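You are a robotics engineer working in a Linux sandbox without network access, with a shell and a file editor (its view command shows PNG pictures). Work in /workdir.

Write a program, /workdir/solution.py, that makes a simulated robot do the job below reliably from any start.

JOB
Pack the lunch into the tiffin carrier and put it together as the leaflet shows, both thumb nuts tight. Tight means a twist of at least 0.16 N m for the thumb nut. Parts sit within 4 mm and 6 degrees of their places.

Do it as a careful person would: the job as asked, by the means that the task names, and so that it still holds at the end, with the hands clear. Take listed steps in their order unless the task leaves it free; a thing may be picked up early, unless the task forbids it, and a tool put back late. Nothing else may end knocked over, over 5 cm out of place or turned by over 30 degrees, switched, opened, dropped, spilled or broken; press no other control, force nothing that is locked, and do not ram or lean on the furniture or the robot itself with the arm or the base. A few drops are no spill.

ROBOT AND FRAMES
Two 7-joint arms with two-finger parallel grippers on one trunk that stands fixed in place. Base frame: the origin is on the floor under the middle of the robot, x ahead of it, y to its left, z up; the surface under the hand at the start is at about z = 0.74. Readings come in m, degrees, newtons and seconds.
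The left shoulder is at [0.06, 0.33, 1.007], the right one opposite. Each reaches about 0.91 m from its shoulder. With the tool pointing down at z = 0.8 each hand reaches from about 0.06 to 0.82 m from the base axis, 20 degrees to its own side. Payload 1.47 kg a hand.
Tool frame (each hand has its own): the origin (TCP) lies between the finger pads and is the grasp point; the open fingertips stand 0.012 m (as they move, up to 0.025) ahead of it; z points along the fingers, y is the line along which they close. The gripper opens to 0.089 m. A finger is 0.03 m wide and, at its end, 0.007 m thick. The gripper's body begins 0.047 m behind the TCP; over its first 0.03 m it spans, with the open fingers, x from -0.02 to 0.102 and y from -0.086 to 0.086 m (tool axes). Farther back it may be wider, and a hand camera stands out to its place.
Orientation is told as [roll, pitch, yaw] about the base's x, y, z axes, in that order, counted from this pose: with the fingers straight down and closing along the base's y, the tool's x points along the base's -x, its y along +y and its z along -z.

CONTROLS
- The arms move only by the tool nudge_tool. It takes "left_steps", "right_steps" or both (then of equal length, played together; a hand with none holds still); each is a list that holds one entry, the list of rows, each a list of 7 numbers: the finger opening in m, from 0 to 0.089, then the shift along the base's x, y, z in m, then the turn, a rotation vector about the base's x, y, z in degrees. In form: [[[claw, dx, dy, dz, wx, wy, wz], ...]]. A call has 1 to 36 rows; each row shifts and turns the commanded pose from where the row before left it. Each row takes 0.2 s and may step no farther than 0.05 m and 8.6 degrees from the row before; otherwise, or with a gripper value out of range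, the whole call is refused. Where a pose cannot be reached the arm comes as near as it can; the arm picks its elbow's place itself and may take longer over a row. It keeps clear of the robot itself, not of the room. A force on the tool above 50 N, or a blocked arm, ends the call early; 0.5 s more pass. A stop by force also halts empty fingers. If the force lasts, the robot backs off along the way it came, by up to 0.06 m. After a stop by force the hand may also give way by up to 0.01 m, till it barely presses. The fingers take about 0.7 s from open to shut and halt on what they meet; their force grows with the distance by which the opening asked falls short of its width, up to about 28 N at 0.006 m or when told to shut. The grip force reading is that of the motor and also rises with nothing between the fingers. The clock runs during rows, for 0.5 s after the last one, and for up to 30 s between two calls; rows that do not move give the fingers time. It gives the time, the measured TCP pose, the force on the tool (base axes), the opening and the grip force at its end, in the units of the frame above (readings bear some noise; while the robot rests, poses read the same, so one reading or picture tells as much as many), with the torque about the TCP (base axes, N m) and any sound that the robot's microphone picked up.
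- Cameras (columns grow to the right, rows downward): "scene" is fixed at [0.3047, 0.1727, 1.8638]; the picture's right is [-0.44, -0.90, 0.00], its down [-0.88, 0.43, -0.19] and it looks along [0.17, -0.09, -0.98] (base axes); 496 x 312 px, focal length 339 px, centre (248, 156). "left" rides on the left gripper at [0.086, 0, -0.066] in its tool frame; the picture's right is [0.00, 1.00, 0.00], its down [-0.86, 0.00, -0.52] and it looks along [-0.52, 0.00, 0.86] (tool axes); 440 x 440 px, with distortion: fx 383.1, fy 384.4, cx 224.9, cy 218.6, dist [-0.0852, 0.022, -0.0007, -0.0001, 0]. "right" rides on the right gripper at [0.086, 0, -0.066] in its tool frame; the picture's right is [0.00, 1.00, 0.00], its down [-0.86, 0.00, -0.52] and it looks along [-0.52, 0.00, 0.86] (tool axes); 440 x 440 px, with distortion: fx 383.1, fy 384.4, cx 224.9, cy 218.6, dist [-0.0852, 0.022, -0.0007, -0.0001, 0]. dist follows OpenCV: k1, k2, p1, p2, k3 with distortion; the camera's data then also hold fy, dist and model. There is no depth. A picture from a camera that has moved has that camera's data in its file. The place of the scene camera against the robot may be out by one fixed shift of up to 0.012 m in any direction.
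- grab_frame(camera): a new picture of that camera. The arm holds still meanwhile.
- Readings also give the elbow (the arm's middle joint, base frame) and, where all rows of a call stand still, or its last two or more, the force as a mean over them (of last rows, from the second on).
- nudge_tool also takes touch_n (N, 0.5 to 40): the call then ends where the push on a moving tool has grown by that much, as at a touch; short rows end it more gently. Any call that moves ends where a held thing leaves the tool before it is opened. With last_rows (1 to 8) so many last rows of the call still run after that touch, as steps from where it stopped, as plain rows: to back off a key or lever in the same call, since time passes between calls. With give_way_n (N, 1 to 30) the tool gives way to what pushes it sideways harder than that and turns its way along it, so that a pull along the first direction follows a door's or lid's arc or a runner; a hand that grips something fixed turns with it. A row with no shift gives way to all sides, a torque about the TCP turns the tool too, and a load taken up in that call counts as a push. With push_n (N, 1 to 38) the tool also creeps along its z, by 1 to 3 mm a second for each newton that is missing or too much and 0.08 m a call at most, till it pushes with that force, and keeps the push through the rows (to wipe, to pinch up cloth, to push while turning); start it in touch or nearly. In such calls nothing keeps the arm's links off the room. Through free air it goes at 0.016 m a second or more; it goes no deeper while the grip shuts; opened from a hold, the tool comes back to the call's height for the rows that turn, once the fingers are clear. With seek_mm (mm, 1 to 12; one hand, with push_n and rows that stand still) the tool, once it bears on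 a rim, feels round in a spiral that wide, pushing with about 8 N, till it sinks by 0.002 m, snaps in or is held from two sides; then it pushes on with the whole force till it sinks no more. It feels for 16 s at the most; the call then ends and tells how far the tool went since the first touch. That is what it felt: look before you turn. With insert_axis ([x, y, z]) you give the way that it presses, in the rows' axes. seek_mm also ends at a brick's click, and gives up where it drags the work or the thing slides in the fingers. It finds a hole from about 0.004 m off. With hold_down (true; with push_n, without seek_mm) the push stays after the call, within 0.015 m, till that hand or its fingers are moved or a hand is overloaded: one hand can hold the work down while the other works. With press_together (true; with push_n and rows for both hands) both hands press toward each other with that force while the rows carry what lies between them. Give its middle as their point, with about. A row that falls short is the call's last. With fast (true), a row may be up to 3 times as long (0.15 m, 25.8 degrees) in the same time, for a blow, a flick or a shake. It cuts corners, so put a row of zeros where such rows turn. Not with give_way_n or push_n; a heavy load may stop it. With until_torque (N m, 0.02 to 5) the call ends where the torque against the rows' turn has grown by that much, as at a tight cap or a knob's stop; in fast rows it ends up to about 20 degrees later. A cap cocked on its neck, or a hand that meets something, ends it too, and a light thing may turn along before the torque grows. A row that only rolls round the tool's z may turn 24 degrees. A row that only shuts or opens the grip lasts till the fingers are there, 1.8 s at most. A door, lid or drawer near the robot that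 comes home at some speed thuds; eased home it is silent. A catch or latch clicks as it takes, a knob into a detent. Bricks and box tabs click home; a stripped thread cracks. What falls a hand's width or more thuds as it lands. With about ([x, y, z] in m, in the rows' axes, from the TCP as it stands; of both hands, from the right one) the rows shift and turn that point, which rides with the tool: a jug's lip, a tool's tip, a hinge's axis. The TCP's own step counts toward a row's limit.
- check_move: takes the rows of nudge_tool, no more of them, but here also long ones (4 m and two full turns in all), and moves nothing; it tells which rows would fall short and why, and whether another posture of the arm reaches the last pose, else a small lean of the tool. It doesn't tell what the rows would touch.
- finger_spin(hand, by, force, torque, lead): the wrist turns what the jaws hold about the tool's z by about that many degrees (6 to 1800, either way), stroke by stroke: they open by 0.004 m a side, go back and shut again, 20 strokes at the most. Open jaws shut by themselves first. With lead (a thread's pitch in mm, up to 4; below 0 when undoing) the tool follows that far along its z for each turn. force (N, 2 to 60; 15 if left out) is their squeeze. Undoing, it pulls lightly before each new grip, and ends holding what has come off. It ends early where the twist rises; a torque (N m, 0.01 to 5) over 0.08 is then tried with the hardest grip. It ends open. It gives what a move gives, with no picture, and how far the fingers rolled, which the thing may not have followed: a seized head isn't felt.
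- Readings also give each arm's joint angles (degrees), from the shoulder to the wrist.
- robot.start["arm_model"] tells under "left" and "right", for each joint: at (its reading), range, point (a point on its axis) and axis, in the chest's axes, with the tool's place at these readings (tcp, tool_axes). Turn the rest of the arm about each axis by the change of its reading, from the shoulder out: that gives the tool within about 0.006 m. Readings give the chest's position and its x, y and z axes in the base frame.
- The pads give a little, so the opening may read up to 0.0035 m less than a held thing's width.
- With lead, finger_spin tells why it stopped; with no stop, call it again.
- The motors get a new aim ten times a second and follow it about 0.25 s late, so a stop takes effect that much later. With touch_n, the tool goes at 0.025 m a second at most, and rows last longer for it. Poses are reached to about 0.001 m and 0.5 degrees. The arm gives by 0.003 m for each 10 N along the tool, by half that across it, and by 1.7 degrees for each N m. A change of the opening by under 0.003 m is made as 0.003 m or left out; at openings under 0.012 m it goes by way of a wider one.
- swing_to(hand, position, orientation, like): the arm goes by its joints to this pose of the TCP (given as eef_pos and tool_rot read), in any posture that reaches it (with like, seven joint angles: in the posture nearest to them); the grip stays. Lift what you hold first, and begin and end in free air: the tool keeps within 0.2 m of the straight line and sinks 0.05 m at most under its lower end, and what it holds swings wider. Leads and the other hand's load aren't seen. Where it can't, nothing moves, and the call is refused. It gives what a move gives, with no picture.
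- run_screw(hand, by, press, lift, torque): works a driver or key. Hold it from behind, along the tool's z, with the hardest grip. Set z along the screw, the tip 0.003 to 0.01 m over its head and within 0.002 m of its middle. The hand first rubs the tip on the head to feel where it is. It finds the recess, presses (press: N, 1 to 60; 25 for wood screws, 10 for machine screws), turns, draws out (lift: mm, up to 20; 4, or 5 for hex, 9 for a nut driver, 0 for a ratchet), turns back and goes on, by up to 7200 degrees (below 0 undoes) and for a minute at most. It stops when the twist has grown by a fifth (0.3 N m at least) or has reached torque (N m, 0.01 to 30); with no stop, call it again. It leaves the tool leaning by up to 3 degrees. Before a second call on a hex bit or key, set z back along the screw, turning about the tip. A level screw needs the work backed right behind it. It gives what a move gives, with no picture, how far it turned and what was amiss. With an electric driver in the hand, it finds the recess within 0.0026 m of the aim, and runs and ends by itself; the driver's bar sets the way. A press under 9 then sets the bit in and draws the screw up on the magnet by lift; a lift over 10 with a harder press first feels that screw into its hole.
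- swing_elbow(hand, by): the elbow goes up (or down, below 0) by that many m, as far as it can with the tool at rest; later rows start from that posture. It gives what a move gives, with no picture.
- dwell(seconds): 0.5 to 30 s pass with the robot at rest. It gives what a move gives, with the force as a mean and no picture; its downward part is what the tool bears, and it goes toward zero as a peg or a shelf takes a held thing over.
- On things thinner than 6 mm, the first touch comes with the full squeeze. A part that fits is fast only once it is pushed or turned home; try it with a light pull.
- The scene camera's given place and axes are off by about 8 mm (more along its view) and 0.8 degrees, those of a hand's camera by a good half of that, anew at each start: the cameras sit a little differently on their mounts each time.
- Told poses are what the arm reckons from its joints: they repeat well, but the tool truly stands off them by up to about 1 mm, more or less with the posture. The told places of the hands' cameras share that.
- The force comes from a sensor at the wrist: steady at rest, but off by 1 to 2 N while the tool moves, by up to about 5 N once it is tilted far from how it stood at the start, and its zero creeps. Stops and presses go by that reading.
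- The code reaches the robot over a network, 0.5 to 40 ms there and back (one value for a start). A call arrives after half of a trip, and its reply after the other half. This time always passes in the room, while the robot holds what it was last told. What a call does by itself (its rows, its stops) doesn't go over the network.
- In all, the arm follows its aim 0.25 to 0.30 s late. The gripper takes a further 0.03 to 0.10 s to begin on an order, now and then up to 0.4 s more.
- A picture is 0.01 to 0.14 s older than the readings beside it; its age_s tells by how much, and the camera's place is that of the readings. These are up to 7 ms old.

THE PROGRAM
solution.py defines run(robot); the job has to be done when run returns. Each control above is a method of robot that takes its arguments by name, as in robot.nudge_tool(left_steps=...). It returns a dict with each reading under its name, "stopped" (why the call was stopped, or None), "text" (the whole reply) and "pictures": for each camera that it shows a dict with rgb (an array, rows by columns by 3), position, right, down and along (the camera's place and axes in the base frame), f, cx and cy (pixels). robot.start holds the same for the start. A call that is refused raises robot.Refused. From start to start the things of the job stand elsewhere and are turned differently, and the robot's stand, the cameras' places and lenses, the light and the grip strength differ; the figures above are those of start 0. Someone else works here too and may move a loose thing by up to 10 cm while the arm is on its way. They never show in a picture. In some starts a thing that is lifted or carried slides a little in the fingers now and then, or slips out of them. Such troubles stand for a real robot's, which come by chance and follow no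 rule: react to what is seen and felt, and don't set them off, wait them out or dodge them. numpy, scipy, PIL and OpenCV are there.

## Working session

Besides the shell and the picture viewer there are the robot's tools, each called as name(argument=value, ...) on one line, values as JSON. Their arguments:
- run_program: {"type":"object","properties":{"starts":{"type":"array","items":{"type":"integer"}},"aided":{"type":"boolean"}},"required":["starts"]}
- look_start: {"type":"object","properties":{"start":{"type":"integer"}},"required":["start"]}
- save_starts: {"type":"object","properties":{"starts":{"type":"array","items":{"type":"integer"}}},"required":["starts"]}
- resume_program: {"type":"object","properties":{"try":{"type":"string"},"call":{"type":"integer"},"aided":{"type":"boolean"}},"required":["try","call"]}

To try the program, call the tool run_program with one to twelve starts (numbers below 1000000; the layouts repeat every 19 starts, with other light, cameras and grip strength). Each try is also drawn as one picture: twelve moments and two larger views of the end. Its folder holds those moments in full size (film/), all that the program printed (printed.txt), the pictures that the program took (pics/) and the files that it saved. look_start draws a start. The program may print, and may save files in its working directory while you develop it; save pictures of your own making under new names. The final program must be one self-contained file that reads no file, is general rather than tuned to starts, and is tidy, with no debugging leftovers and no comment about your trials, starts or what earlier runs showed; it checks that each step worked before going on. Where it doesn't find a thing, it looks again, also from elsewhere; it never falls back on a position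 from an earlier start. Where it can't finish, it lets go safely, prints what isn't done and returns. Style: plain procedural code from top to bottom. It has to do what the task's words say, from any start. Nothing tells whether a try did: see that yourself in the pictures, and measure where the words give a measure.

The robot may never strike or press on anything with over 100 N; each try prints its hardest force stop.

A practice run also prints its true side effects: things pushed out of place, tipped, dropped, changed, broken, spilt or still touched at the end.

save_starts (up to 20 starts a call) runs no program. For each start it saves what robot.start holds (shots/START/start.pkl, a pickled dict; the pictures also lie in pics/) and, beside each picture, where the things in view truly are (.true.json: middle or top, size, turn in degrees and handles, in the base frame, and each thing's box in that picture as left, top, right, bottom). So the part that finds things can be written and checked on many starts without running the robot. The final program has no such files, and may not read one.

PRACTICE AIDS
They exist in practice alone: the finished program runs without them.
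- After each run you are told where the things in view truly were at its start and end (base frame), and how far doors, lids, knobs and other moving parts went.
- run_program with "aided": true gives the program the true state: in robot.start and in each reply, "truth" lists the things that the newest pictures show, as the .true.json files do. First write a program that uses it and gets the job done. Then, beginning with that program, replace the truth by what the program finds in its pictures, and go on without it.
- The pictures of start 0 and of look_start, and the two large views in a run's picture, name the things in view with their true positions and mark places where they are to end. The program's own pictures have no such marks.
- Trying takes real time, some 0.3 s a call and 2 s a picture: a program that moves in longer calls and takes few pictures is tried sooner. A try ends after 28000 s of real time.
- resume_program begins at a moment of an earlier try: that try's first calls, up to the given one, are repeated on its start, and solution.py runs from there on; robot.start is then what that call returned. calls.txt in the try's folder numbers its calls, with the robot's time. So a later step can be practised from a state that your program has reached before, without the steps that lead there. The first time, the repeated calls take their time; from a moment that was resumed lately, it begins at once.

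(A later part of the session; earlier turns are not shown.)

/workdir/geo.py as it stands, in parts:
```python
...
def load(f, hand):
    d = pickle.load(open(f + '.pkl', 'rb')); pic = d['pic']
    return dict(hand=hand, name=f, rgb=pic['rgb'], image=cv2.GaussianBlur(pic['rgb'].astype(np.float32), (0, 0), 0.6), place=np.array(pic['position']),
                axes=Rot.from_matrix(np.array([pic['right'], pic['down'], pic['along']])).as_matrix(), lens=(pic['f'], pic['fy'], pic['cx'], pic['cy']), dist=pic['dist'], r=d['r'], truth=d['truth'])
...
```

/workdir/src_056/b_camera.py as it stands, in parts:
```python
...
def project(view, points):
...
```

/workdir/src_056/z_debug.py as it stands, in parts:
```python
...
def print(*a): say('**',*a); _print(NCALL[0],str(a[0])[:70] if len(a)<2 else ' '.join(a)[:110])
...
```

```bash
cd /workdir && sed -n 1630,2080p solution.py
```

```text
# ---------------------------------------------------------------- putting parts in

HOPS = [(0, 0, 0)] + [hop for size in (1, 2) for hop in (
    *[(*point[:2], 0) for point in ring(0.0012 * size, 0, 6)], (0, 0.0006 * size, 0.45 * size), (0, -0.0006 * size, 0.45 * size),
    (0, 0.0006 * size, -0.45 * size), (0, -0.0006 * size, -0.45 * size))]
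HOLE_HEIGHT = {"tier": 0.036, "handle": 0.0, "nut": 0.0}
SIDEWAYS = {"parcel": 0.0285, "pot": 0.028, "nut": ROD_OFFSET}
PARCEL_ROLL = shift(z=0.0165) @ turn(x=7) @ shift(z=-0.014)  # lets the camera's strut pass the rod
SNUG, TIGHT, FIRM = 0.06, 0.18, 0.23  # N m
NUT_GRIP_HEIGHT = 0.029
NUT_FLIP = shift(z=0.018) @ turn(x=180)  # turns a nut over and leaves its wheel in place


def seats(name):
    """The free places for a part, in the frame's axes."""
    kind = kind_of(name)
    taken = [seat[:3, 3] for other, seat in STATE["packed"].items() if kind_of(other) == kind and kind in SIDEWAYS]
    places = [turn(z=angle) @ shift(SIDEWAYS.get(kind, 0.0), 0, SEATS[name]) for angle in (0, 180)]
    places = [place for place in places if all(length(place[:3, 3] - spot) > 0.03 for spot in taken)]
    return [place @ turn(z=angle) for place in places for angle in (range(0, 360, 30) if kind in ("lid", "nut") else (0,))]


def best_seat(hold):
    """The place that the hand serves most easily with this grip, or None."""
    options = []
    for seat in seats(hold["name"]):
        pose = PLACES["frame"] @ seat @ hold["grip"]
        if reachable(hold["hand"], pose) and reachable(hold["hand"], shift(z=max(0.0, carry_height(hold) - pose[2, 3])) @ pose):
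            options.append((abs(posture(hold["hand"], pose)[0][6]) + 300 * length((pose[:3, 3] - PLACES[hold["name"]][:3, 3])[:2]), seat))
    return min(options, key=lambda option: option[0])[1] if options else None


def leads_on(name, rest):
    """True if a part that is set down in a pose can be taken from there to its seat, or to be tipped up."""
    settled = rest if fallen(rest) else resting(name, footing(name, *middle(name, rest)[:2]), turn(z=heading_of(rest[:3, 0])))
    present, PLACES[name] = PLACES[name], settled
    useful = any(hold["use"] == "tip" or hold["use"] == "fit" and best_seat(hold) is not None for hold in holds(name, HANDS))
    PLACES[name] = present
    return useful


def plan(name, hands, keep_clear=None):
    """A way to take a part and where to bring it: to its seat if one grip serves for that, else to a free spot."""
    options = holds(name, hands)
    for hold in options if keep_clear is None else ():
        seat = best_seat(hold) if hold["use"] == "fit" else None
        if seat is not None:
            return hold, seat, None
    for hold in options[:12]:
        rests = free_rests(hold, np.vstack([PLACES["frame"][:3, 3], *([] if keep_clear is None else [keep_clear])]))
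        for first in rests:
            return hold, None, next((rest for rest in itertools.chain([first], rests) if keep_clear is not None or leads_on(name, rest)), first)
    return None


def look_and_plan(name, keep_clear=None):
    """Plans from the near views of the hand that is to take a part; returns the plan and the views."""
    rough = plan(name, HANDS, keep_clear)
    if not rough and keep_clear is None:
        clear_round(name)
        rough = plan(name, HANDS)
    first = rough[0]["hand"] if rough else HANDS[int(PLACES[name][1, 3] < 0.05)]
    for hand in (first, other(first)):
        if keep_clear is None:
            measure_carrier(hand)
        views = look_at(hand, name)
        way = plan(name, (hand,), keep_clear)
        if way:
            return *way, views
    raise Setback(f"there is no way to take the {name}")


def carrier_seen(hold, view):
    """How well the carrier shows at its place, beside the held part."""
    hidden = outline_mask(view, apply(view["tool"] @ inverse(hold["grip"]), SHAPES[kind_of(hold["name"])]))
    views = [{**view, "free": view["free"] & (hidden == 0)}]
    return max(edge_score(views, pose, edges_of("frame", pose), 2.0)
               for pose in (PLACES["frame"], fit_part("frame", views, PLACES["frame"], LEVEL / 5, (7, 4))))


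def aimed_at_rod(view, goal):
    """A nut's goal moved onto the end of its rod as a near view shows it."""
    start, spread = shift(*goal[:2, 3], PLACES["frame"][2, 3]), np.array([0.002, 0.002, 0.0002, 0, 0, 0])
    pose = fit_edges([view], start, stacked(ROD_END, SLEEVE), spread, (6, 4))
    pose = fit_edges([view], pose, ROD_END, spread / 3, (3, 2.5, 2))
    return shift(*(pose - start)[:2, 3]) @ goal if edge_score([view], pose, ROD_END, 1.0) > 0.4 else goal


def upside_down(hold, view):
    """True if a held nut shows its collar on top."""
    pose = view["tool"] @ inverse(hold["grip"])
    upright, overturned = (match("nut", [view], fit_part("nut", [view], start, FREE / 4, (6, 4, 3))) for start in (pose, pose @ NUT_FLIP))
    return overturned > upright


def bring_over(hold, goal):
    """Carries a part to above its place and checks there how it is held and where the carrier stands; returns the goal."""
    pose = goal @ hold["grip"]
    travel(hold["hand"], shift(z=max(0.0, carry_height(hold) - pose[2, 3])) @ pose, carry_height(hold))
    view = measure_hold(hold)
    if carrier_seen(hold, view) < 0.45:
        raise Setback("the carrier has moved")
    if kind_of(hold["name"]) != "nut":
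        return goal
    if upside_down(hold, view):
        raise Setback(f"the {hold['name']} is upside down")
    return aimed_at_rod(view, goal)


def thread_on(hold, goal):
    """Brings the holes of a part onto the rods, trying round about if it stands on their tips."""
    hand, kind = hold["hand"], kind_of(hold["name"])
    entry = shift(z=ROD_TOP - SEATS[hold["name"]] - HOLE_HEIGHT[kind] + 0.005)
    for x, y, angle in [hop for hop in HOPS if not hop[2] or kind != "nut"]:
        settle(hand, entry @ goal @ shift(x, y) @ turn(z=angle) @ hold["grip"])
        if lower(hand, 0.0105) < 0.002:
            return
        move(hand, shift(z=0.007) @ tool_pose(hand))
        if kind != "nut":
            measure_hold(hold)
    raise Setback(f"the {hold['name']} does not go onto the rods")


def height_left(hold, goal):
    return tool_pose(hold["hand"])[2, 3] - (goal @ hold["grip"])[2, 3]


def slide_home(hold, goal):
    """Lowers a part onto its seat; where it catches on the way, the hand gives way to the side."""
    hand = hold["hand"]
    for x, y, _ in HOPS[:7]:
        move(hand, shift(x / 2, y / 2) @ tool_pose(hand))
        lower(hand, height_left(hold, goal) + 0.003, 5)
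        if height_left(hold, goal) > 0.0015:
            measure_hold(hold)
        if height_left(hold, goal) < 0.0025:
            return
        move(hand, shift(-x / 2, -y / 2, 0.002) @ tool_pose(hand))
    raise Setback(f"the {hold['name']} does not go down onto its seat")


def lay_in(hold, goal):
    """Lays food or the lid in from above."""
    name, hand = hold["name"], hold["hand"]
    settle(hand, shift(z=max(0.02, 0.95 - (goal @ hold["grip"])[2, 3])) @ goal @ hold["grip"])
    if name == "lid":
        slide_home(hold, goal)
    elif lower(hand, height_left(hold, goal) + 0.002 * (kind_of(name) == "pot")) > 0.014:
        raise Setback(f"the {name} does not go into its tier")


def run_down(hand):
    """Spins the nut between the fingers until it is snug."""
    for _ in range(5):
        stopped = command("finger_spin", hand=hand, by=1800, lead=1.0, torque=SNUG, force=15)
        STATE["opening"][hand] = gap(hand)
        if stopped:
            break
    if "torque asked for" not in str(stopped):
        raise Setback(f"the nut did not come snug: {stopped}")


def leave_nut(hand):
    set_opening(hand, 0.034)
    move(hand, shift(z=0.03) @ tool_pose(hand), step=0.01)
    rise(hand)
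    set_opening(hand, IDLE_OPENING)


def spin_home(name, hand):
    """Runs a nut down to its seat. The first one is eased off again, since alone it would lever the stack up."""
    run_down(hand)
    if name == "nut 1":
        set_opening(hand, 0.0)
        move(hand, tool_pose(hand) @ turn(z=-70))
    leave_nut(hand)


def screw_on(hold, goal):
    hand = hold["hand"]
    lower(hand, height_left(hold, goal) - 0.003, 2.5)
    set_opening(hand, 0.03)
    STATE["hold"] = None
    nut = tool_pose(hand) @ inverse(hold["grip"])
    settle(hand, tool(nut[:3, 3] + NUT_GRIP_HEIGHT * UP, heading_of(tool_pose(hand)[:3, 0])))
    spin_home(hold["name"], hand)


def fit_packed(name, views):
    """The pose that the pictures show for a packed part, and how well it fits."""
    views = prepared(name, views, middle(name, PLACES[name]))
    starts = [shift(z=higher) @ PLACES[name] for higher in ((0, 0.007) if kind_of(name) == "nut" else (0,))]
    poses = [fit_part(name, views, start, LEVEL if kind_of(name) in SOFT else FREE, (8, 6, 4, 3, 2.5)) for start in starts]
    return max(((pose, match(name, views, pose)) for pose in poses), key=lambda fit: fit[1])


def on_both_rods(views):
    """False if the carrier's fit has followed a part that has missed one of the rods."""
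    rods = carrier_edges((), 0.155)
    return min(edge_score(views, PLACES["frame"], rods[side * rods[:, 0] > 0], 2.0) for side in (1, -1)) > 0.22


def sits(name, views):
    pose, score = fit_packed(name, views)
    miss = inverse(PLACES[name]) @ pose
    turned = 0 if kind_of(name) in ROUND else abs(heading_of(miss[:3, 0]))
    weights = (1, 1, 0.3 if kind_of(name) == "nut" and miss[2, 3] > 0 else 1.6)  # a high nut has yet to be run down
    placed = length(miss[:3, 3] * weights) < 0.004 and max(turned, tilt_of(miss)) < (6 if kind_of(name) in SMALL else 2.5)
    return score > 0.35 and placed and genuine(name, views, pose) and (kind_of(name) not in ("tier", "handle") or on_both_rods(views))


def confirm(name, seat, hand):
    """Checks in new pictures whether a part sits at its place, and if so notes it as packed."""
    before, STATE["packed"][name] = dict(PLACES), seat
    try:
        if sits(name, measure_carrier(hand)):
            return True
    except Setback as setback:
        print(f"No view of the {name} at its place: {setback}.")
    del STATE["packed"][name]
    PLACES.update(before)
    return False


def install(name):
    """Brings a part to its place in the carrier, by way of a free spot if it needs another grip."""
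    if name in STATE["brought"] and confirm(name, *STATE["brought"][name]):
        if kind_of(name) == "nut":
            spin_home(name, reach_nut(name))
        return
    if not STATE["packed"]:
        stand_frame()
    for _ in range(8):
        hold, seat, rest, views = look_and_plan(name)
        if not take(hold, views):
            continue
        if seat is None:
            put_down(hold, rest)
            continue
        STATE["brought"][name] = seat, hold["hand"]
        goal = bring_over(hold, PLACES["frame"] @ seat @ (PARCEL_ROLL if kind_of(name) == "parcel" else np.eye(4)))
        if kind_of(name) in HOLE_HEIGHT:
            thread_on(hold, goal)
        if kind_of(name) == "nut":
            screw_on(hold, goal)
        else:
            (slide_home if kind_of(name) in HOLE_HEIGHT else lay_in)(hold, goal)
            let_go(hold, goal)
        if not confirm(name, seat, hold["hand"]):
            raise Setback(f"the {name} does not sit at its place")
        return
    raise Setback(f"the {name} could not be taken in a useful way")


def turning_grip(name):
    """The hand and the heading with which a nut on its rod is turned most easily."""
    options = []
    for hand, heading in itertools.product(HANDS, range(0, 360, 15)):
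        pose = tool(PLACES[name][:3, 3] + NUT_GRIP_HEIGHT * UP, heading)
        if reachable(hand, pose) and reachable(hand, shift(z=0.05) @ pose):
            joints, span = posture(hand, pose)
            options.append((abs(joints[6]) / 900 + span, hand, heading))
    if not options:
        raise Setback(f"the {name} is out of reach")
    return min(options)[1:]


def twist(hand):
    return STATE["reading"][hand + "_moment"][2]


def stroke(hand):
    """Turns the nut between the open fingers on in short steps; returns the greatest twist that it withstood at rest."""
    start, zero, twists = tool_pose(hand), twist(hand), [0.0]
    set_opening(hand, 0.0)
    while len(twists) <= 20 and twists[-1] < FIRM:
        play(hand, [np.r_[0, 0, 0, 0, 0, -2.5], np.zeros(6), np.zeros(6)])
        twists.append(twist(hand) - zero)
    set_opening(hand, 0.034)
    settle(hand, start)
    return max(twists)


def reach_nut(name):
    """Brings open fingers round a nut on its rod; returns the hand."""
    hand, heading = turning_grip(name)
    pose, score = fit_packed(name, measure_carrier(hand))
    if score < 0.35:
        raise Setback(f"the {name} is not on its rod")
    grasp = tool((*pose[:2, 3], max(PLACES[name][2, 3], pose[2, 3] - 0.001) + NUT_GRIP_HEIGHT), heading)
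    travel(hand, shift(z=0.03) @ grasp)
    set_opening(hand, 0.036)
    reach_for(name, hand, grasp, 0.003)
    settle(hand, grasp)
    return hand


def tighten(name):
    hand = reach_nut(name)
    heading = heading_of(tool_pose(hand)[:3, 0])
    for _ in range(8):
        withstood = stroke(hand)
        if withstood >= TIGHT and tool_pose(hand)[2, 3] < PLACES[name][2, 3] + NUT_GRIP_HEIGHT + 0.003:
            leave_nut(hand)
            return
        if withstood < SNUG:
            run_down(hand)
            settle(hand, tool(tool_pose(hand)[:3, 3], heading))
    raise Setback(f"the {name} does not come tight on its seat")


# ---------------------------------------------------------------- making room

def workable(pose):
    """True if both hands can serve a carrier that stands at this pose."""
    return all(reachable(hand, tool(apply(pose, np.array([side * ROD_OFFSET, 0, 0.26])), heading_of(side * pose[:3, 0])))
               and reachable(hand, tool(pose[:3, 3] + 0.29 * UP, heading_of(pose[:3, 0]) + 90 * side + 90))
               for hand in HANDS for side in (1, -1))


def stands_level(pose):
    foot = apply(pose, SHAPES["frame"][:64])
    margin = 0.0 if pose is PLACES["frame"] else 0.008
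    return tilt_of(pose) < 1 and np.ptp(np.r_[table_height(foot, margin), table_height(foot[:48], -0.02)]) == 0


def in_the_way(spot):
    return [name for name in SEATS if distance_to(spot[None], cloud_of(name))[0] < (0.09 if kind_of(name) in ("tier", "lid") else 0.11)]


def work_place():
    """Where the carrier is best put together: within the reach of both hands, with as little as may be to move for it."""
    options = []
    poses = [PLACES["frame"]] + [shift(*spot) @ turn(z=90 + np.clip(350 * spot[1], -35, 35)) for spot in level_spots(0.07)]
    for pose in poses:
        reach = max(length((pose[:3, 3] - SHOULDER[hand])[:2]) for hand in HANDS)
        if reach < 0.68 and stands_level(pose):
            moves = sum(1 if kind_of(name) in SMALL else 2.5 for name in in_the_way(pose[:3, 3]))
            options.append((moves + (pose is not PLACES["frame"]) + 20 * max(0, reach - 0.57) + 9 * (not workable(pose)), pose))
    return min(options, key=lambda option: option[0])[1]


def set_aside(name, spot):
    for _ in range(5):
        if name not in in_the_way(spot):
            return
        hold, _, rest, views = look_and_plan(name, spot)
        if take(hold, views):
            put_down(hold, rest)
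    raise Setback(f"the {name} is still in the way")


def clear_round(name):
    """Sets aside the nearest loose part beside a part that can be taken."""
    own, spot = cloud_of(name), middle(name, PLACES[name])
    near = sorted((distance_to(cloud_of(other), own).min(), other) for other in SEATS if other != name and other not in STATE["packed"])
    for distance, neighbour in near:
        if distance < 0.06 and plan(neighbour, HANDS, spot):
            hold, _, rest, views = look_and_plan(neighbour, spot)
            if take(hold, views):
                put_down(hold, rest)
            return


def frame_move(goal):
    """A grip on a rod with which the frame can be brought to a pose, and that pose (or the same turned about)."""
    cloud = obstacles("frame")
    options = [(hold["cost"] + effort(hold["hand"], end @ hold["grip"], 0.024, cloud), hold, end)
               for hold in holds("frame", HANDS) for end in (goal, goal @ turn(z=180))
               if np.ptp([posture(hold["hand"], pose @ hold["grip"])[0][6] for pose in (hold["part"], end)]) < 150]
    cost, hold, end = min(options, key=lambda option: option[0], default=(np.inf, None, None))
    if cost == np.inf:
        raise Setback("there is no way to move the frame")
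    return hold, end


def stand_frame():
    """Stands the frame where both hands can work on it, with room round it."""
    goal = work_place()
    moving = goal is not PLACES["frame"]
    for name in in_the_way(goal[:3, 3]):
        set_aside(name, goal[:3, 3])
    if moving:
        views = look_at(frame_move(goal)[0]["hand"], "frame")
        hold, end = frame_move(goal)
        if not take(hold, views):
            raise Setback("the frame has moved")
        put_down(hold, end)


# ---------------------------------------------------------------- the job

def free_hands():
    """Sets down what is held, and lifts both hands clear."""
    hold = STATE["hold"]
    if hold:
        try:
            put_down(hold, hold["part"] if hold["name"] == "frame" else next(free_rests(hold, PLACES["frame"][None, :3, 3]), hold["part"]))
        except Setback:
            STATE["hold"] = None
            lower(hold["hand"], (tool_pose(hold["hand"]) @ inverse(hold["grip"]))[2, 3] - TABLE)
    STATE["hold"] = None
    for hand in HANDS:
        set_opening(hand, min(IDLE_OPENING, max(gap(hand) + 0.006, 0.015)))
        rise(hand)
        set_opening(hand, IDLE_OPENING)


def take_stock():
    views = survey()
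    find_boards(views)
    if STATE["packed"]:
        find_carrier(views, TABLE_AREA)
    find_loose_parts(views)


def persist(step, *arguments):
    """Does a step; after a setback it frees the hands, looks round and tries again."""
    for attempt in range(8):
        try:
            if attempt:
                free_hands()
            if attempt and step is not explore:
                take_stock()
            return step(*arguments)
        except Setback as setback:
            print(f"Setback: {setback}.")
    raise Setback(f"gave up after {attempt + 1} attempts")


def run(robot):
    STATE.update(robot=robot, reading=robot.start)
    for hand in HANDS:
        set_opening(hand, IDLE_OPENING)
    try:
        persist(explore)
        for name in SEATS:
            persist(install, name)
        for name in ("nut 1", "nut 2") * 2:
            persist(tighten, name)
        print("The carrier is packed and both nuts are tight.")
    except Setback as setback:
        print(f"Not done ({setback}):", ", ".join([name for name in SEATS if name not in STATE["packed"]] + ["tightening the nuts"]))
    try:
        free_hands()
        for hand in HANDS:
            park(hand)
    except Setback as setback:
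        print(f"The hands are not parked: {setback}.")
```

run_program(starts=[112,113,114,115,116,117,118,119,120,121,122,123], aided=false)

```text
start 112: the program ran to its end; ended at 2348 s after 1650 calls; force stops 0; side effects: none; picture: runs/068_start112/film.png
truly, at the start (base frame, m): tiffin frame middle [0.607, 0.14, 0.838], turned -166.0 degrees; green tier middle [0.509, 0.55, 0.776], turned -92.0 degrees; yellow tier middle [0.522, 0.366, 0.776], turned -178.0 degrees; pink tier middle [0.753, 0.509, 0.776], turned 158.0 degrees; sticky rice parcel middle [0.42, 0.089, 0.754], turned -150.0 degrees; dressing pot middle [0.45, -0.018, 0.765], turned -128.0 degrees; sticky rice parcel middle [0.639, 0.012, 0.764], turned -120.0 degrees; peanut pot middle [0.475, -0.103, 0.765], turned -170.0 degrees; noodle salad helping middle [0.568, -0.041, 0.765], turned 93.0 degrees; tiffin lid middle [0.617, -0.204, 0.764], turned 93.0 degrees; carrying handle middle [0.716, -0.099, 0.788], turned 93.0 degrees; thumb nut middle [0.402, -0.111, 0.747], turned -160.0 degrees; thumb nut middle [0.475, 0.166, 0.747], turned -34.0 degrees; lunch board middle [0.593, -0.135, 0.745], turned -87.0 degrees; tier board middle [0.599, 0.446, 0.745], turned -88.0 degrees
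truly, at the end (base frame, m): tiffin frame middle [0.513, 0.114, 0.838], turned -57.0 degrees; green tier middle [0.514, 0.114, 0.771], turned 123.0 degrees; yellow tier middle [0.513, 0.114, 0.819], turned 123.0 degrees; pink tier middle [0.514, 0.114, 0.867], turned -57.0 degrees; tiffin lid middle [0.514, 0.113, 0.901], turned 111.0 degrees; carrying handle middle [0.513, 0.114, 0.921], turned 123.0 degrees; thumb nut middle [0.555, 0.049, 0.93], turned -170.0 degrees; thumb nut middle [0.471, 0.178, 0.93], turned -59.0 degrees; tier board middle [0.599, 0.446, 0.745], turned -88.0 degrees
Setback: the frame slipped out of the fingers.
Setback: the handle slipped out of the fingers.
Setback: the handle slipped out of the fingers.
The carrier is packed and both nuts are tight.

start 113: the program ran to its end; ended at 2331 s after 1697 calls; force stops 0; side effects: none; picture: runs/068_start113/film.png
truly, at the start (base frame, m): tiffin frame middle [0.633, 0.171, 0.838], turned -72.0 degrees; green tier middle [0.504, 0.537, 0.776], turned -177.0 degrees; yellow tier middle [0.512, 0.383, 0.776], turned -177.0 degrees; pink tier middle [0.726, 0.543, 0.776], turned 173.0 degrees; sticky rice parcel middle [0.471, 0.192, 0.754], turned -77.0 degrees; dressing pot middle [0.48, 0.077, 0.755], turned -139.0 degrees; sticky rice parcel middle [0.453, -0.171, 0.764], turned -93.0 degrees; peanut pot middle [0.416, -0.084, 0.755], turned 91.0 degrees; noodle salad helping middle [0.57, -0.015, 0.765], turned 90.0 degrees; tiffin lid middle [0.623, -0.181, 0.764], turned 96.0 degrees; carrying handle middle [0.715, -0.08, 0.788], turned 90.0 degrees; thumb nut middle [0.418, -0.019, 0.747], turned -82.0 degrees; thumb nut middle [0.793, 0.25, 0.747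], turned -135.0 degrees; lunch board middle [0.59, -0.11, 0.745], turned -90.0 degrees; tier board middle [0.588, 0.464, 0.745], turned -87.0 degrees
truly, at the end (base frame, m): tiffin frame middle [0.541, -0.044, 0.848], turned -110.0 degrees; green tier middle [0.541, -0.045, 0.781], turned -110.0 degrees; yellow tier middle [0.541, -0.044, 0.829], turned 71.0 degrees; pink tier middle [0.54, -0.044, 0.877], turned 70.0 degrees; tiffin lid middle [0.54, -0.045, 0.911], turned 122.0 degrees; carrying handle middle [0.541, -0.044, 0.931], turned 70.0 degrees; thumb nut middle [0.515, -0.116, 0.94], turned 30.0 degrees; thumb nut middle [0.566, 0.029, 0.94], turned 178.0 degrees; tier board middle [0.588, 0.464, 0.745], turned -87.0 degrees
Setback: the nut 1 does not go onto the rods.
The carrier is packed and both nuts are tight.

start 114: the program ran to its end; ended at 2035 s after 1401 calls; force stops 0; side effects: none; picture: runs/068_start114/film.png
truly, at the start (base frame, m): tiffin frame middle [0.596, 0.069, 0.838], turned -32.0 degrees; green tier middle [0.408, 0.451, 0.776], turned -153.0 degrees; yellow tier middle [0.634, 0.271, 0.776], turned -11.0 degrees; pink tier middle [0.657, 0.457, 0.776], turned 14.0 degrees; sticky rice parcel middle [0.423, -0.163, 0.764], turned 107.0 degrees; dressing pot middle [0.395, -0.271, 0.765], turned -109.0 degrees; sticky rice parcel middle [0.42, 0.003, 0.754], turned 122.0 degrees; peanut pot middle [0.39, -0.391, 0.76], turned 72.0 degrees; noodle salad helping middle [0.523, -0.135, 0.765], turned 87.0 degrees; tiffin lid middle [0.554, -0.302, 0.764], turned 87.0 degrees; carrying handle middle [0.665, -0.208, 0.788], turned 87.0 degrees; thumb nut middle [0.748, -0.041, 0.747],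 turned 174.0 degrees; thumb nut middle [0.584, -0.137, 0.757], turned 162.0 degrees; lunch board middle [0.538, -0.231, 0.745], turned -93.0 degrees; tier board middle [0.532, 0.354, 0.745], turned -86.0 degrees
truly, at the end (base frame, m): tiffin frame middle [0.557, 0.039, 0.838], turned -80.0 degrees; green tier middle [0.557, 0.04, 0.771], turned 99.0 degrees; yellow tier middle [0.557, 0.04, 0.819], turned -80.0 degrees; pink tier middle [0.557, 0.04, 0.867], turned -80.0 degrees; tiffin lid middle [0.557, 0.039, 0.901], turned 121.0 degrees; carrying handle middle [0.557, 0.04, 0.921], turned 100.0 degrees; thumb nut middle [0.57, -0.037, 0.93], turned 150.0 degrees; thumb nut middle [0.544, 0.115, 0.93], turned 152.0 degrees; tier board middle [0.532, 0.354, 0.745], turned -86.0 degrees
Setback: the green tier slipped out of the fingers.
The carrier is packed and both nuts are tight.

start 115: the program ran to its end; ended at 1953 s after 1330 calls; force stops 0; side effects: none; picture: runs/068_start115/film.png
truly, at the start (base frame, m): tiffin frame middle [0.634, -0.022, 0.838], turned 176.0 degrees; green tier middle [0.466, 0.349, 0.776], turned -133.0 degrees; yellow tier middle [0.529, 0.171, 0.776], turned -178.0 degrees; pink tier middle [0.754, 0.304, 0.776], turned -54.0 degrees; sticky rice parcel middle [0.665, 0.089, 0.76], turned -88.0 degrees; dressing pot middle [0.417, -0.074, 0.755], turned -129.0 degrees; sticky rice parcel middle [0.404, -0.378, 0.759], turned -80.0 degrees; peanut pot middle [0.643, -0.301, 0.765], turned 178.0 degrees; noodle salad helping middle [0.528, -0.198, 0.765], turned -142.0 degrees; tiffin lid middle [0.595, -0.402, 0.764], turned 86.0 degrees; carrying handle middle [0.706, -0.308, 0.788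], turned 86.0 degrees; thumb nut middle [0.641, -0.126, 0.747], turned 77.0 degrees; thumb nut middle [0.767, -0.207, 0.747], turned 43.0 degrees; lunch board middle [0.579, -0.331, 0.745], turned -94.0 degrees; tier board middle [0.607, 0.25, 0.745], turned -88.0 degrees
truly, at the end (base frame, m): tiffin frame middle [0.529, 0.002, 0.838], turned 93.0 degrees; green tier middle [0.53, 0.002, 0.771], turned -87.0 degrees; yellow tier middle [0.53, 0.003, 0.819], turned 93.0 degrees; pink tier middle [0.529, 0.003, 0.867], turned -87.0 degrees; tiffin lid middle [0.53, 0.002, 0.901], turned 134.0 degrees; carrying handle middle [0.53, 0.002, 0.921], turned 93.0 degrees; thumb nut middle [0.534, -0.075, 0.93], turned 85.0 degrees; thumb nut middle [0.525, 0.079, 0.93], turned 34.0 degrees
The carrier is packed and both nuts are tight.

start 116: the program ran to its end; ended at 1919 s after 1330 calls; force stops 0; side effects: none; picture: runs/068_start116/film.png
truly, at the start (base frame, m): tiffin frame middle [0.525, 0.02, 0.838], turned -90.0 degrees; green tier middle [0.407, 0.385, 0.776], turned 177.0 degrees; yellow tier middle [0.402, 0.211, 0.776], turned -12.0 degrees; pink tier middle [0.582, 0.298, 0.776], turned 87.0 degrees; sticky rice parcel middle [0.348, 0.024, 0.754], turned 145.0 degrees; dressing pot middle [0.423, -0.057, 0.755], turned -12.0 degrees; sticky rice parcel middle [0.321, -0.078, 0.754], turned -155.0 degrees; peanut pot middle [0.377, -0.425, 0.761], turned -178.0 degrees; noodle salad helping middle [0.47, -0.165, 0.765], turned 90.0 degrees; tiffin lid middle [0.51, -0.33, 0.764], turned 90.0 degrees; carrying handle middle [0.615, -0.23, 0.788], turned 90.0 degrees; thumb nut middle [0.55, -0.095, 0.747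], turned 106.0 degrees; thumb nut middle [0.467, -0.43, 0.747], turned -23.0 degrees; lunch board middle [0.49, -0.26, 0.745], turned -90.0 degrees; tier board middle [0.483, 0.303, 0.745], turned -93.0 degrees
truly, at the end (base frame, m): tiffin frame middle [0.509, 0.055, 0.838], turned -77.0 degrees; green tier middle [0.508, 0.054, 0.771], turned 103.0 degrees; yellow tier middle [0.509, 0.055, 0.819], turned -77.0 degrees; pink tier middle [0.508, 0.056, 0.867], turned 103.0 degrees; tiffin lid middle [0.509, 0.057, 0.901], turned 133.0 degrees; carrying handle middle [0.508, 0.055, 0.921], turned 103.0 degrees; thumb nut middle [0.491, 0.13, 0.93], turned -132.0 degrees; thumb nut middle [0.526, -0.02, 0.93], turned 86.0 degrees; tier board middle [0.483, 0.303, 0.745], turned -93.0 degrees; lunch board middle [0.49, -0.26, 0.745], turned -90.0 degrees
The carrier is packed and both nuts are tight.

start 117: the program ran to its end; ended at 2086 s after 1443 calls; force stops 0; side effects: none; picture: runs/068_start117/film.png
truly, at the start (base frame, m): tiffin frame middle [0.416, 0.119, 0.838], turned -79.0 degrees; green tier middle [0.326, 0.511, 0.776], turned -159.0 degrees; yellow tier middle [0.343, 0.323, 0.776], turned -90.0 degrees; pink tier middle [0.562, 0.433, 0.776], turned 111.0 degrees; sticky rice parcel middle [0.414, -0.335, 0.759], turned 6.0 degrees; dressing pot middle [0.5, -0.038, 0.765], turned 138.0 degrees; sticky rice parcel middle [0.267, 0.111, 0.754], turned 126.0 degrees; peanut pot middle [0.293, -0.344, 0.755], turned 97.0 degrees; noodle salad helping middle [0.42, -0.065, 0.765], turned 90.0 degrees; tiffin lid middle [0.469, -0.208, 0.764], turned 1.0 degrees; carrying handle middle [0.565, -0.13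, 0.788], turned 90.0 degrees; thumb nut middle [0.261, -0.22, 0.747], turned 165.0 degrees; thumb nut middle [0.336, -0.192, 0.757], turned 68.0 degrees; lunch board middle [0.44, -0.16, 0.745], turned -90.0 degrees; tier board middle [0.44, 0.416, 0.745], turned -89.0 degrees
truly, at the end (base frame, m): tiffin frame middle [0.416, 0.118, 0.838], turned -80.0 degrees; green tier middle [0.415, 0.117, 0.771], turned 100.0 degrees; yellow tier middle [0.417, 0.118, 0.819], turned -80.0 degrees; pink tier middle [0.417, 0.117, 0.867], turned 100.0 degrees; tiffin lid middle [0.417, 0.117, 0.901], turned 26.0 degrees; carrying handle middle [0.416, 0.117, 0.921], turned 100.0 degrees; thumb nut middle [0.403, 0.194, 0.93], turned -171.0 degrees; thumb nut middle [0.429, 0.042, 0.93], turned 52.0 degrees; tier board middle [0.44, 0.416, 0.745], turned -89.0 degrees
The carrier is packed and both nuts are tight.

start 118: the program ran to its end; ended at 2434 s after 1657 calls; force stops 0; side effects: none; picture: runs/068_start118/film.png
truly, at the start (base frame, m): tiffin frame middle [0.642, 0.112, 0.838], turned -113.0 degrees; green tier middle [0.541, 0.513, 0.776], turned -111.0 degrees; yellow tier middle [0.557, 0.33, 0.776], turned -176.0 degrees; pink tier middle [0.737, 0.346, 0.776], turned 86.0 degrees; sticky rice parcel middle [0.692, -0.049, 0.764], turned 89.0 degrees; dressing pot middle [0.462, -0.209, 0.76], turned -87.0 degrees; sticky rice parcel middle [0.486, 0.13, 0.754], turned -77.0 degrees; peanut pot middle [0.613, -0.344, 0.755], turned -136.0 degrees; noodle salad helping middle [0.62, -0.065, 0.765], turned 90.0 degrees; tiffin lid middle [0.66, -0.23, 0.764], turned 90.0 degrees; carrying handle middle [0.765, -0.13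, 0.788], turned 90.0 degrees; thumb nut middle [0.83, 0.029, 0.747], turned 123.0 degrees; thumb nut middle [0.478, 0.045, 0.747], turned -87.0 degrees; tier board middle [0.632, 0.412, 0.745], turned -86.0 degrees; lunch board middle [0.64, -0.16, 0.745], turned -90.0 degrees
truly, at the end (base frame, m): tiffin frame middle [0.542, 0.081, 0.838], turned -62.0 degrees; green tier middle [0.543, 0.08, 0.771], turned 117.0 degrees; yellow tier middle [0.543, 0.082, 0.819], turned 117.0 degrees; pink tier middle [0.543, 0.081, 0.867], turned -63.0 degrees; tiffin lid middle [0.543, 0.081, 0.901], turned 102.0 degrees; carrying handle middle [0.543, 0.081, 0.921], turned 118.0 degrees; thumb nut middle [0.507, 0.149, 0.93], turned 114.0 degrees; thumb nut middle [0.578, 0.013, 0.93], turned -142.0 degrees; tier board middle [0.632, 0.412, 0.745], turned -86.0 degrees
No near view: the right camera cannot be brought to see [ 0.75 -0.73  0.76].
No near view: the right camera cannot be brought to see [ 0.67 -0.73  0.76].
Setback: not found: red pot.
Setback: the nut 2 slipped out of the fingers.
Setback: the nut 2 slipped out of the fingers.
The carrier is packed and both nuts are tight.

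start 119: the program ran to its end; ended at 2118 s after 1430 calls; force stops 0; side effects: none; picture: runs/068_start119/film.png
truly, at the start (base frame, m): tiffin frame middle [0.573, 0.078, 0.838], turned -5.0 degrees; green tier middle [0.498, 0.458, 0.776], turned -6.0 degrees; yellow tier middle [0.485, 0.275, 0.776], turned 177.0 degrees; pink tier middle [0.681, 0.326, 0.776], turned 176.0 degrees; sticky rice parcel middle [0.472, -0.199, 0.764], turned 168.0 degrees; dressing pot middle [0.393, -0.315, 0.755], turned -138.0 degrees; sticky rice parcel middle [0.636, -0.04, 0.761], turned -138.0 degrees; peanut pot middle [0.461, -0.41, 0.755], turned -53.0 degrees; noodle salad helping middle [0.586, -0.13, 0.765], turned 11.0 degrees; tiffin lid middle [0.588, -0.275, 0.764], turned 91.0 degrees; carrying handle middle [0.691, -0.173, 0.788], turned 91.0 degrees; thumb nut middle [0.771, -0.142, 0.747], turned 62.0 degrees; thumb nut middle [0.747, -0.029, 0.747], turned 176.0 degrees; lunch board middle [0.566, -0.205, 0.745], turned -89.0 degrees; tier board middle [0.617, 0.368, 0.745], turned -95.0 degrees
truly, at the end (base frame, m): tiffin frame middle [0.497, 0.052, 0.838], turned -72.0 degrees; green tier middle [0.498, 0.052, 0.771], turned -73.0 degrees; yellow tier middle [0.498, 0.053, 0.819], turned 107.0 degrees; pink tier middle [0.496, 0.052, 0.867], turned 108.0 degrees; tiffin lid middle [0.497, 0.053, 0.901], turned 139.0 degrees; carrying handle middle [0.497, 0.053, 0.921], turned 107.0 degrees; thumb nut middle [0.474, 0.126, 0.93], turned 37.0 degrees; thumb nut middle [0.52, -0.021, 0.93], turned 179.0 degrees; tier board middle [0.617, 0.368, 0.745], turned -95.0 degrees
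Setback: the frame slipped out of the fingers.
The carrier is packed and both nuts are tight.

start 120: the program ran to its end; ended at 2224 s after 1574 calls; force stops 0; side effects: none; picture: runs/068_start120/film.png
truly, at the start (base frame, m): tiffin frame middle [0.673, 0.101, 0.838], turned -78.0 degrees; green tier middle [0.558, 0.462, 0.776], turned 179.0 degrees; yellow tier middle [0.554, 0.308, 0.776], turned 179.0 degrees; pink tier middle [0.761, 0.47, 0.776], turned 154.0 degrees; sticky rice parcel middle [0.543, -0.412, 0.754], turned -5.0 degrees; dressing pot middle [0.694, -0.131, 0.765], turned 109.0 degrees; sticky rice parcel middle [0.466, 0.094, 0.754], turned 152.0 degrees; peanut pot middle [0.63, -0.385, 0.755], turned -99.0 degrees; noodle salad helping middle [0.62, -0.115, 0.765], turned 90.0 degrees; tiffin lid middle [0.66, -0.28, 0.764], turned 90.0 degrees; carrying handle middle [0.765, -0.18, 0.788], turned 90.0 degrees; thumb nut middle [0.458, -0.148, 0.747], turned -156.0 degrees; thumb nut middle [0.477, -0.349, 0.752], turned 88.0 degrees; lunch board middle [0.64, -0.21, 0.745], turned -90.0 degrees; tier board middle [0.636, 0.383, 0.745], turned -91.0 degrees
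truly, at the end (base frame, m): tiffin frame middle [0.542, 0.033, 0.838], turned -78.0 degrees; green tier middle [0.542, 0.033, 0.771], turned 102.0 degrees; yellow tier middle [0.542, 0.034, 0.819], turned 102.0 degrees; pink tier middle [0.543, 0.034, 0.867], turned -78.0 degrees; tiffin lid middle [0.542, 0.034, 0.901], turned 131.0 degrees; carrying handle middle [0.543, 0.034, 0.921], turned 102.0 degrees; thumb nut middle [0.558, -0.042, 0.93], turned 135.0 degrees; thumb nut middle [0.526, 0.109, 0.93], turned 63.0 degrees; tier board middle [0.636, 0.383, 0.745], turned -91.0 degrees
Setback: the yellow tier slipped out of the fingers.
Setback: the nut 2 slipped out of the fingers.
The carrier is packed and both nuts are tight.

start 121: the program ran to its end; ended at 1875 s after 1285 calls; force stops 0; side effects: none; picture: runs/068_start121/film.png
truly, at the start (base frame, m): tiffin frame middle [0.504, 0.11, 0.838], turned -88.0 degrees; green tier middle [0.351, 0.474, 0.776], turned 180.0 degrees; yellow tier middle [0.355, 0.298, 0.776], turned 166.0 degrees; pink tier middle [0.531, 0.395, 0.776], turned 90.0 degrees; sticky rice parcel middle [0.391, 0.026, 0.754], turned 115.0 degrees; dressing pot middle [0.497, -0.037, 0.765], turned 150.0 degrees; sticky rice parcel middle [0.617, -0.087, 0.754], turned 176.0 degrees; peanut pot middle [0.618, -0.217, 0.755], turned -71.0 degrees; noodle salad helping middle [0.42, -0.065, 0.765], turned 90.0 degrees; tiffin lid middle [0.46, -0.23, 0.764], turned 90.0 degrees; carrying handle middle [0.565, -0.13, 0.788], turned 90.0 degrees; thumb nut middle [0.634, 0.225, 0.747], turned 141.0 degrees; thumb nut middle [0.324, -0.336, 0.747], turned 106.0 degrees; lunch board middle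 [0.44, -0.16, 0.745], turned -90.0 degrees; tier board middle [0.431, 0.396, 0.745], turned -90.0 degrees
truly, at the end (base frame, m): tiffin frame middle [0.338, 0.148, 0.838], turned -57.0 degrees; green tier middle [0.339, 0.147, 0.771], turned 123.0 degrees; yellow tier middle [0.339, 0.148, 0.819], turned 123.0 degrees; pink tier middle [0.339, 0.148, 0.867], turned -57.0 degrees; tiffin lid middle [0.339, 0.149, 0.901], turned 139.0 degrees; carrying handle middle [0.338, 0.148, 0.921], turned 124.0 degrees; thumb nut middle [0.38, 0.084, 0.93], turned 132.0 degrees; thumb nut middle [0.296, 0.212, 0.93], turned 96.0 degrees; tier board middle [0.431, 0.396, 0.745], turned -90.0 degrees
The carrier is packed and both nuts are tight.

start 122: the program ran to its end; ended at 2100 s after 1468 calls; force stops 0; side effects: none; picture: runs/068_start122/film.png
truly, at the start (base frame, m): tiffin frame middle [0.545, 0.155, 0.838], turned 16.0 degrees; green tier middle [0.422, 0.504, 0.776], turned -171.0 degrees; yellow tier middle [0.49, 0.331, 0.776], turned 10.0 degrees; pink tier middle [0.615, 0.534, 0.776], turned -168.0 degrees; sticky rice parcel middle [0.313, 0.129, 0.754], turned 21.0 degrees; dressing pot middle [0.404, -0.048, 0.765], turned -19.0 degrees; sticky rice parcel middle [0.322, -0.182, 0.759], turned 5.0 degrees; peanut pot middle [0.313, -0.032, 0.755], turned -179.0 degrees; noodle salad helping middle [0.501, 0.005, 0.765], turned 175.0 degrees; tiffin lid middle [0.51, -0.18, 0.764], turned 90.0 degrees; carrying handle middle [0.615, -0.08, 0.788], turned 90.0 degrees; thumb nut middle [0.349, 0.197, 0.747], turned -176.0 degrees; thumb nut middle [0.357, -0.286, 0.747], turned 29.0 degrees; lunch board middle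 [0.49, -0.11, 0.745], turned -90.0 degrees; tier board middle [0.513, 0.439, 0.745], turned -81.0 degrees
truly, at the end (base frame, m): tiffin frame middle [0.462, 0.146, 0.838], turned 124.0 degrees; green tier middle [0.461, 0.145, 0.771], turned 124.0 degrees; yellow tier middle [0.462, 0.146, 0.819], turned -56.0 degrees; pink tier middle [0.461, 0.146, 0.867], turned 124.0 degrees; tiffin lid middle [0.461, 0.147, 0.901], turned 140.0 degrees; carrying handle middle [0.462, 0.146, 0.921], turned 124.0 degrees; thumb nut middle [0.505, 0.082, 0.93], turned 57.0 degrees; thumb nut middle [0.419, 0.21, 0.93], turned 12.0 degrees; tier board middle [0.513, 0.439, 0.745], turned -81.0 degrees
The carrier is packed and both nuts are tight.

start 123: the program ran to its end; ended at 1995 s after 1357 calls; force stops 0; side effects: none; picture: runs/068_start123/film.png
truly, at the start (base frame, m): tiffin frame middle [0.647, 0.009, 0.838], turned 156.0 degrees; green tier middle [0.508, 0.359, 0.776], turned -167.0 degrees; yellow tier middle [0.544, 0.209, 0.776], turned -167.0 degrees; pink tier middle [0.735, 0.397, 0.776], turned -64.0 degrees; sticky rice parcel middle [0.443, -0.172, 0.764], turned -135.0 degrees; dressing pot middle [0.429, -0.305, 0.762], turned -118.0 degrees; sticky rice parcel middle [0.457, -0.398, 0.764], turned 94.0 degrees; peanut pot middle [0.44, -0.084, 0.755], turned -108.0 degrees; noodle salad helping middle [0.57, -0.185, 0.765], turned -61.0 degrees; tiffin lid middle [0.61, -0.33, 0.764], turned 90.0 degrees; carrying handle middle [0.715, -0.23, 0.788], turned 90.0 degrees; thumb nut middle [0.502, -0.257, 0.757], turned 180.0 degrees; thumb nut middle [0.464, -0.456, 0.747], turned 37.0 degrees; lunch board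 middle [0.59, -0.26, 0.745], turned -90.0 degrees
truly, at the end (base frame, m): tiffin frame middle [0.528, 0.019, 0.838], turned 98.0 degrees; green tier middle [0.528, 0.018, 0.771], turned 97.0 degrees; yellow tier middle [0.529, 0.018, 0.819], turned 98.0 degrees; pink tier middle [0.528, 0.019, 0.867], turned -82.0 degrees; tiffin lid middle [0.528, 0.019, 0.901], turned 127.0 degrees; carrying handle middle [0.528, 0.019, 0.921], turned 98.0 degrees; thumb nut middle [0.518, 0.095, 0.93], turned -178.0 degrees; thumb nut middle [0.538, -0.057, 0.93], turned 23.0 degrees
The carrier is packed and both nuts are tight.
```

View /workdir/runs/068_start112/film.png

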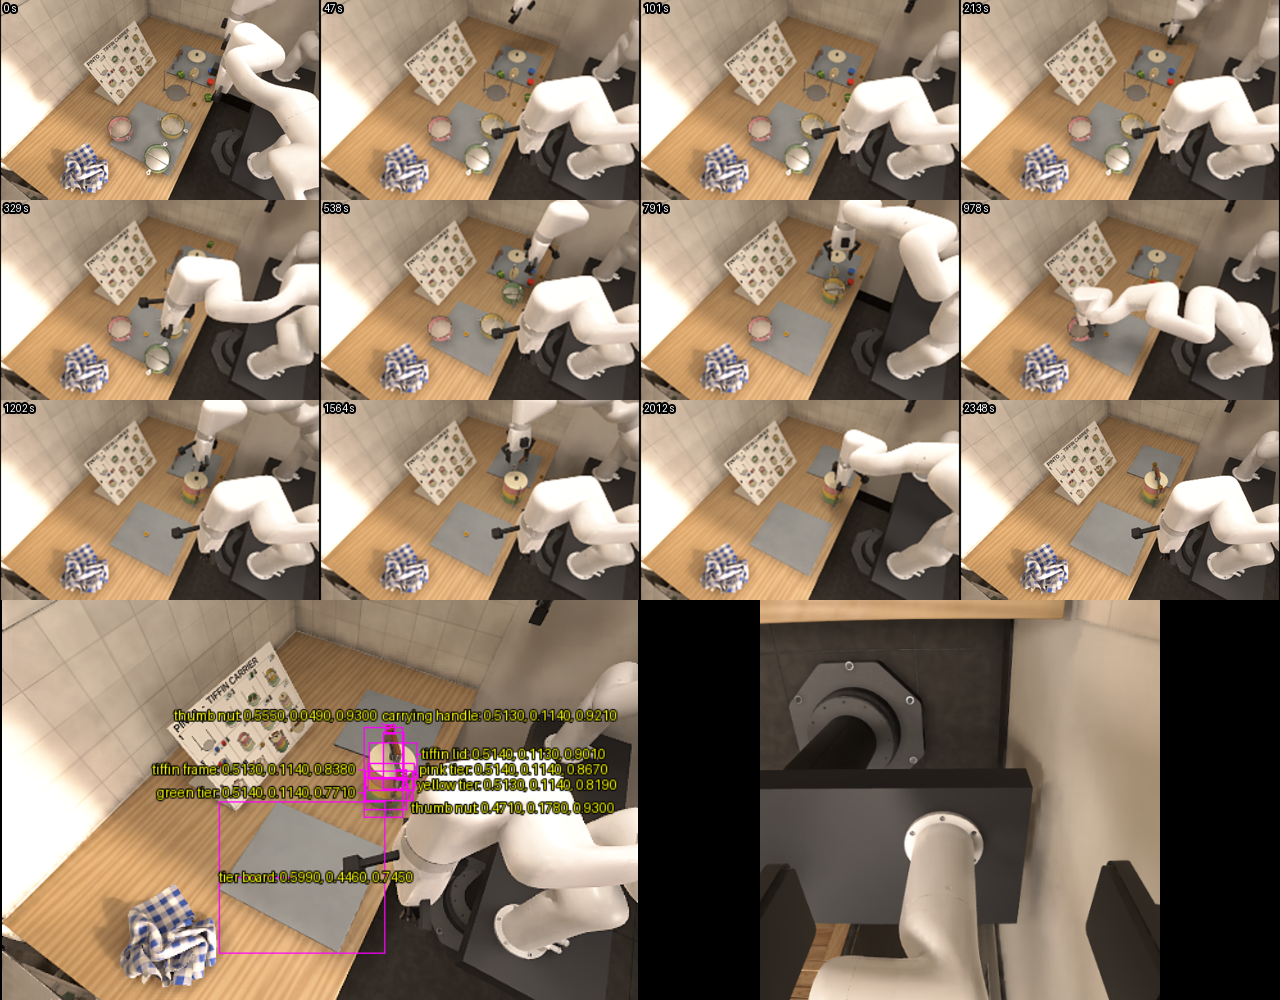

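```bash
cd /workdir && cp solution.py final_068.py && ls runs/068_start112 && ls runs/068_start112/pics | wc -l && ls runs/068_start112/pics | head -8 && ls runs/068_start112/pics | tail -4 && tail -30 runs/068_start112/calls.txt | cut -c1-220
```

```text
calls.txt
film
film.png
pics
printed.txt
solution.py
532
000_left.json
000_left.png
000_right.json
000_right.png
000_scene.json
000_scene.png
010_left.json
010_left.png
969_right.json
969_right.png
982_right.json
982_right.png
1620 2318.0 s nudge_tool
1621 2318.8 s nudge_tool
1622 2319.8 s nudge_tool
1623 2320.5 s nudge_tool
1624 2321.5 s nudge_tool
1625 2322.2 s nudge_tool
1626 2323.2 s nudge_tool
1627 2324.0 s nudge_tool
1628 2325.1 s nudge_tool
1629 2326.3 s nudge_tool
1630 2327.4 s nudge_tool
1631 2328.6 s nudge_tool
1632 2329.8 s nudge_tool
1633 2330.9 s nudge_tool
1634 2331.7 s nudge_tool
1635 2332.7 s nudge_tool
1636 2333.4 s nudge_tool
1637 2334.4 s nudge_tool
1638 2335.1 s nudge_tool
1639 2336.1 s nudge_tool
1640 2336.9 s nudge_tool
1641 2337.8 s nudge_tool
1642 2339.4 s nudge_tool
1643 2340.3 s nudge_tool
1644 2341.7 s nudge_tool
1645 2342.7 s nudge_tool
1646 2343.6 s nudge_tool
1647 2344.6 s nudge_tool
1648 2345.6 s nudge_tool
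1649 2348.1 s swing_to
```

```bash
cd /workdir && cat runs/068_start112/pics/969_right.json; echo; cat > t_food.py <<'E'
import sys, glob, json, os, numpy as np, cv2
import final_068 as S
ends={112:(0.513,0.114,0.74),113:(0.541,-0.044,0.75),114:(0.557,0.039,0.74),115:(0.529,0.002,0.74),116:(0.509,0.055,0.74),117:(0.416,0.118,0.74),118:(0.542,0.081,0.74),119:(0.497,0.052,0.74),120:(0.542,0.033,0.74),121:(0.338,0.148,0.74),122:(0.462,0.146,0.74),123:(0.528,0.019,0.74)}
rows=[]
for s,c in ends.items():
    c=np.array(c)
    fs=sorted([f for f in glob.glob(f'runs/068_start{s}/pics/*.json') if 'scene' not in f and 'true' not in f],key=lambda f:int(os.path.basename(f).split('_')[0]))
    groups=[];cur=[]
    for f in fs:
        j=json.load(open(f)); p=np.array(j['position']); t=c+(0,0,0.15)
        d=np.linalg.norm(t-p); ang=np.degrees(np.arccos((t-p)@np.array(j['along'])/d/np.linalg.norm(j['along'])))
        if abs(d-0.23)<0.012 and abs(ang-6.3)<3.5:
            cur.append((f,j))
            if len(cur)==3: groups.append(cur);cur=[]
        else: cur=[]
    def view(f,j):
        j=dict(j); j['rgb']=cv2.imread(f[:-5]+'.png')[...,::-1]
        told=np.eye(4); told[:3,3]=j['position']; told[:3,:3]=np.transpose([j['right'],j['down'],j['along']])
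        return dict(camera=told,rgb=j['rgb'],distortion=np.array(j['dist']),focal=np.array([j['f'],j['fy']]),centre=np.array([j['cx'],j['cy']]),n=os.path.basename(f)[:-5])
    def crop(v,z,size=80,r=0.075):
        q=S.project(v,(c+(0,0,z))[None])[0]; h=r*383/np.linalg.norm(v['camera'][:3,3]-c-(0,0,z))
        M=np.array([[2*h/size,0,q[0]-h],[0,2*h/size,q[1]-h]])
        return cv2.warpAffine(v['rgb'],M,(size,size),flags=cv2.WARP_INVERSE_MAP|cv2.INTER_AREA)
    vs=[min((view(*x) for x in g),key=lambda v:np.linalg.norm(v['camera'][:2,3]-c[:2])) for g in groups]
    print(s,len(vs))
    rows.append((s,vs,[crop(v,0.08,56) for v in vs[:22]],[[crop(v,z,200,r) for v in vs] for z,r in ((0.04,0.075),(0.09,0.075),(0.14,0.075),(0.18,0.1))]))
import pickle; pickle.dump([(r[0],r[3]) for r in rows],open('food.pkl','wb'))
im=np.vstack([np.hstack(r[2]+[np.zeros((56,56,3),np.uint8)]*(22-len(r[2]))) for r in rows])
cv2.imwrite('v/food_all.png',im[...,::-1])
E
python t_food.py
```

```text
{"position": [0.701, -0.1798, 0.8851], "right": [0.2602, -0.9655, 0.0001], "down": [-0.8267, -0.2228, 0.5166], "along": [-0.4988, -0.1345, -0.8563], "f": 383.1, "cx": 224.9, "cy": 218.6, "fy": 384.4, "dist": [-0.0852, 0.022, -0.0007, -0.0001, 0], "model": "radial", "age_s": 0.049}
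112 32
113 31
114 29
115 31
116 31
117 32
118 33
119 30
120 33
121 29
122 32
123 31
```

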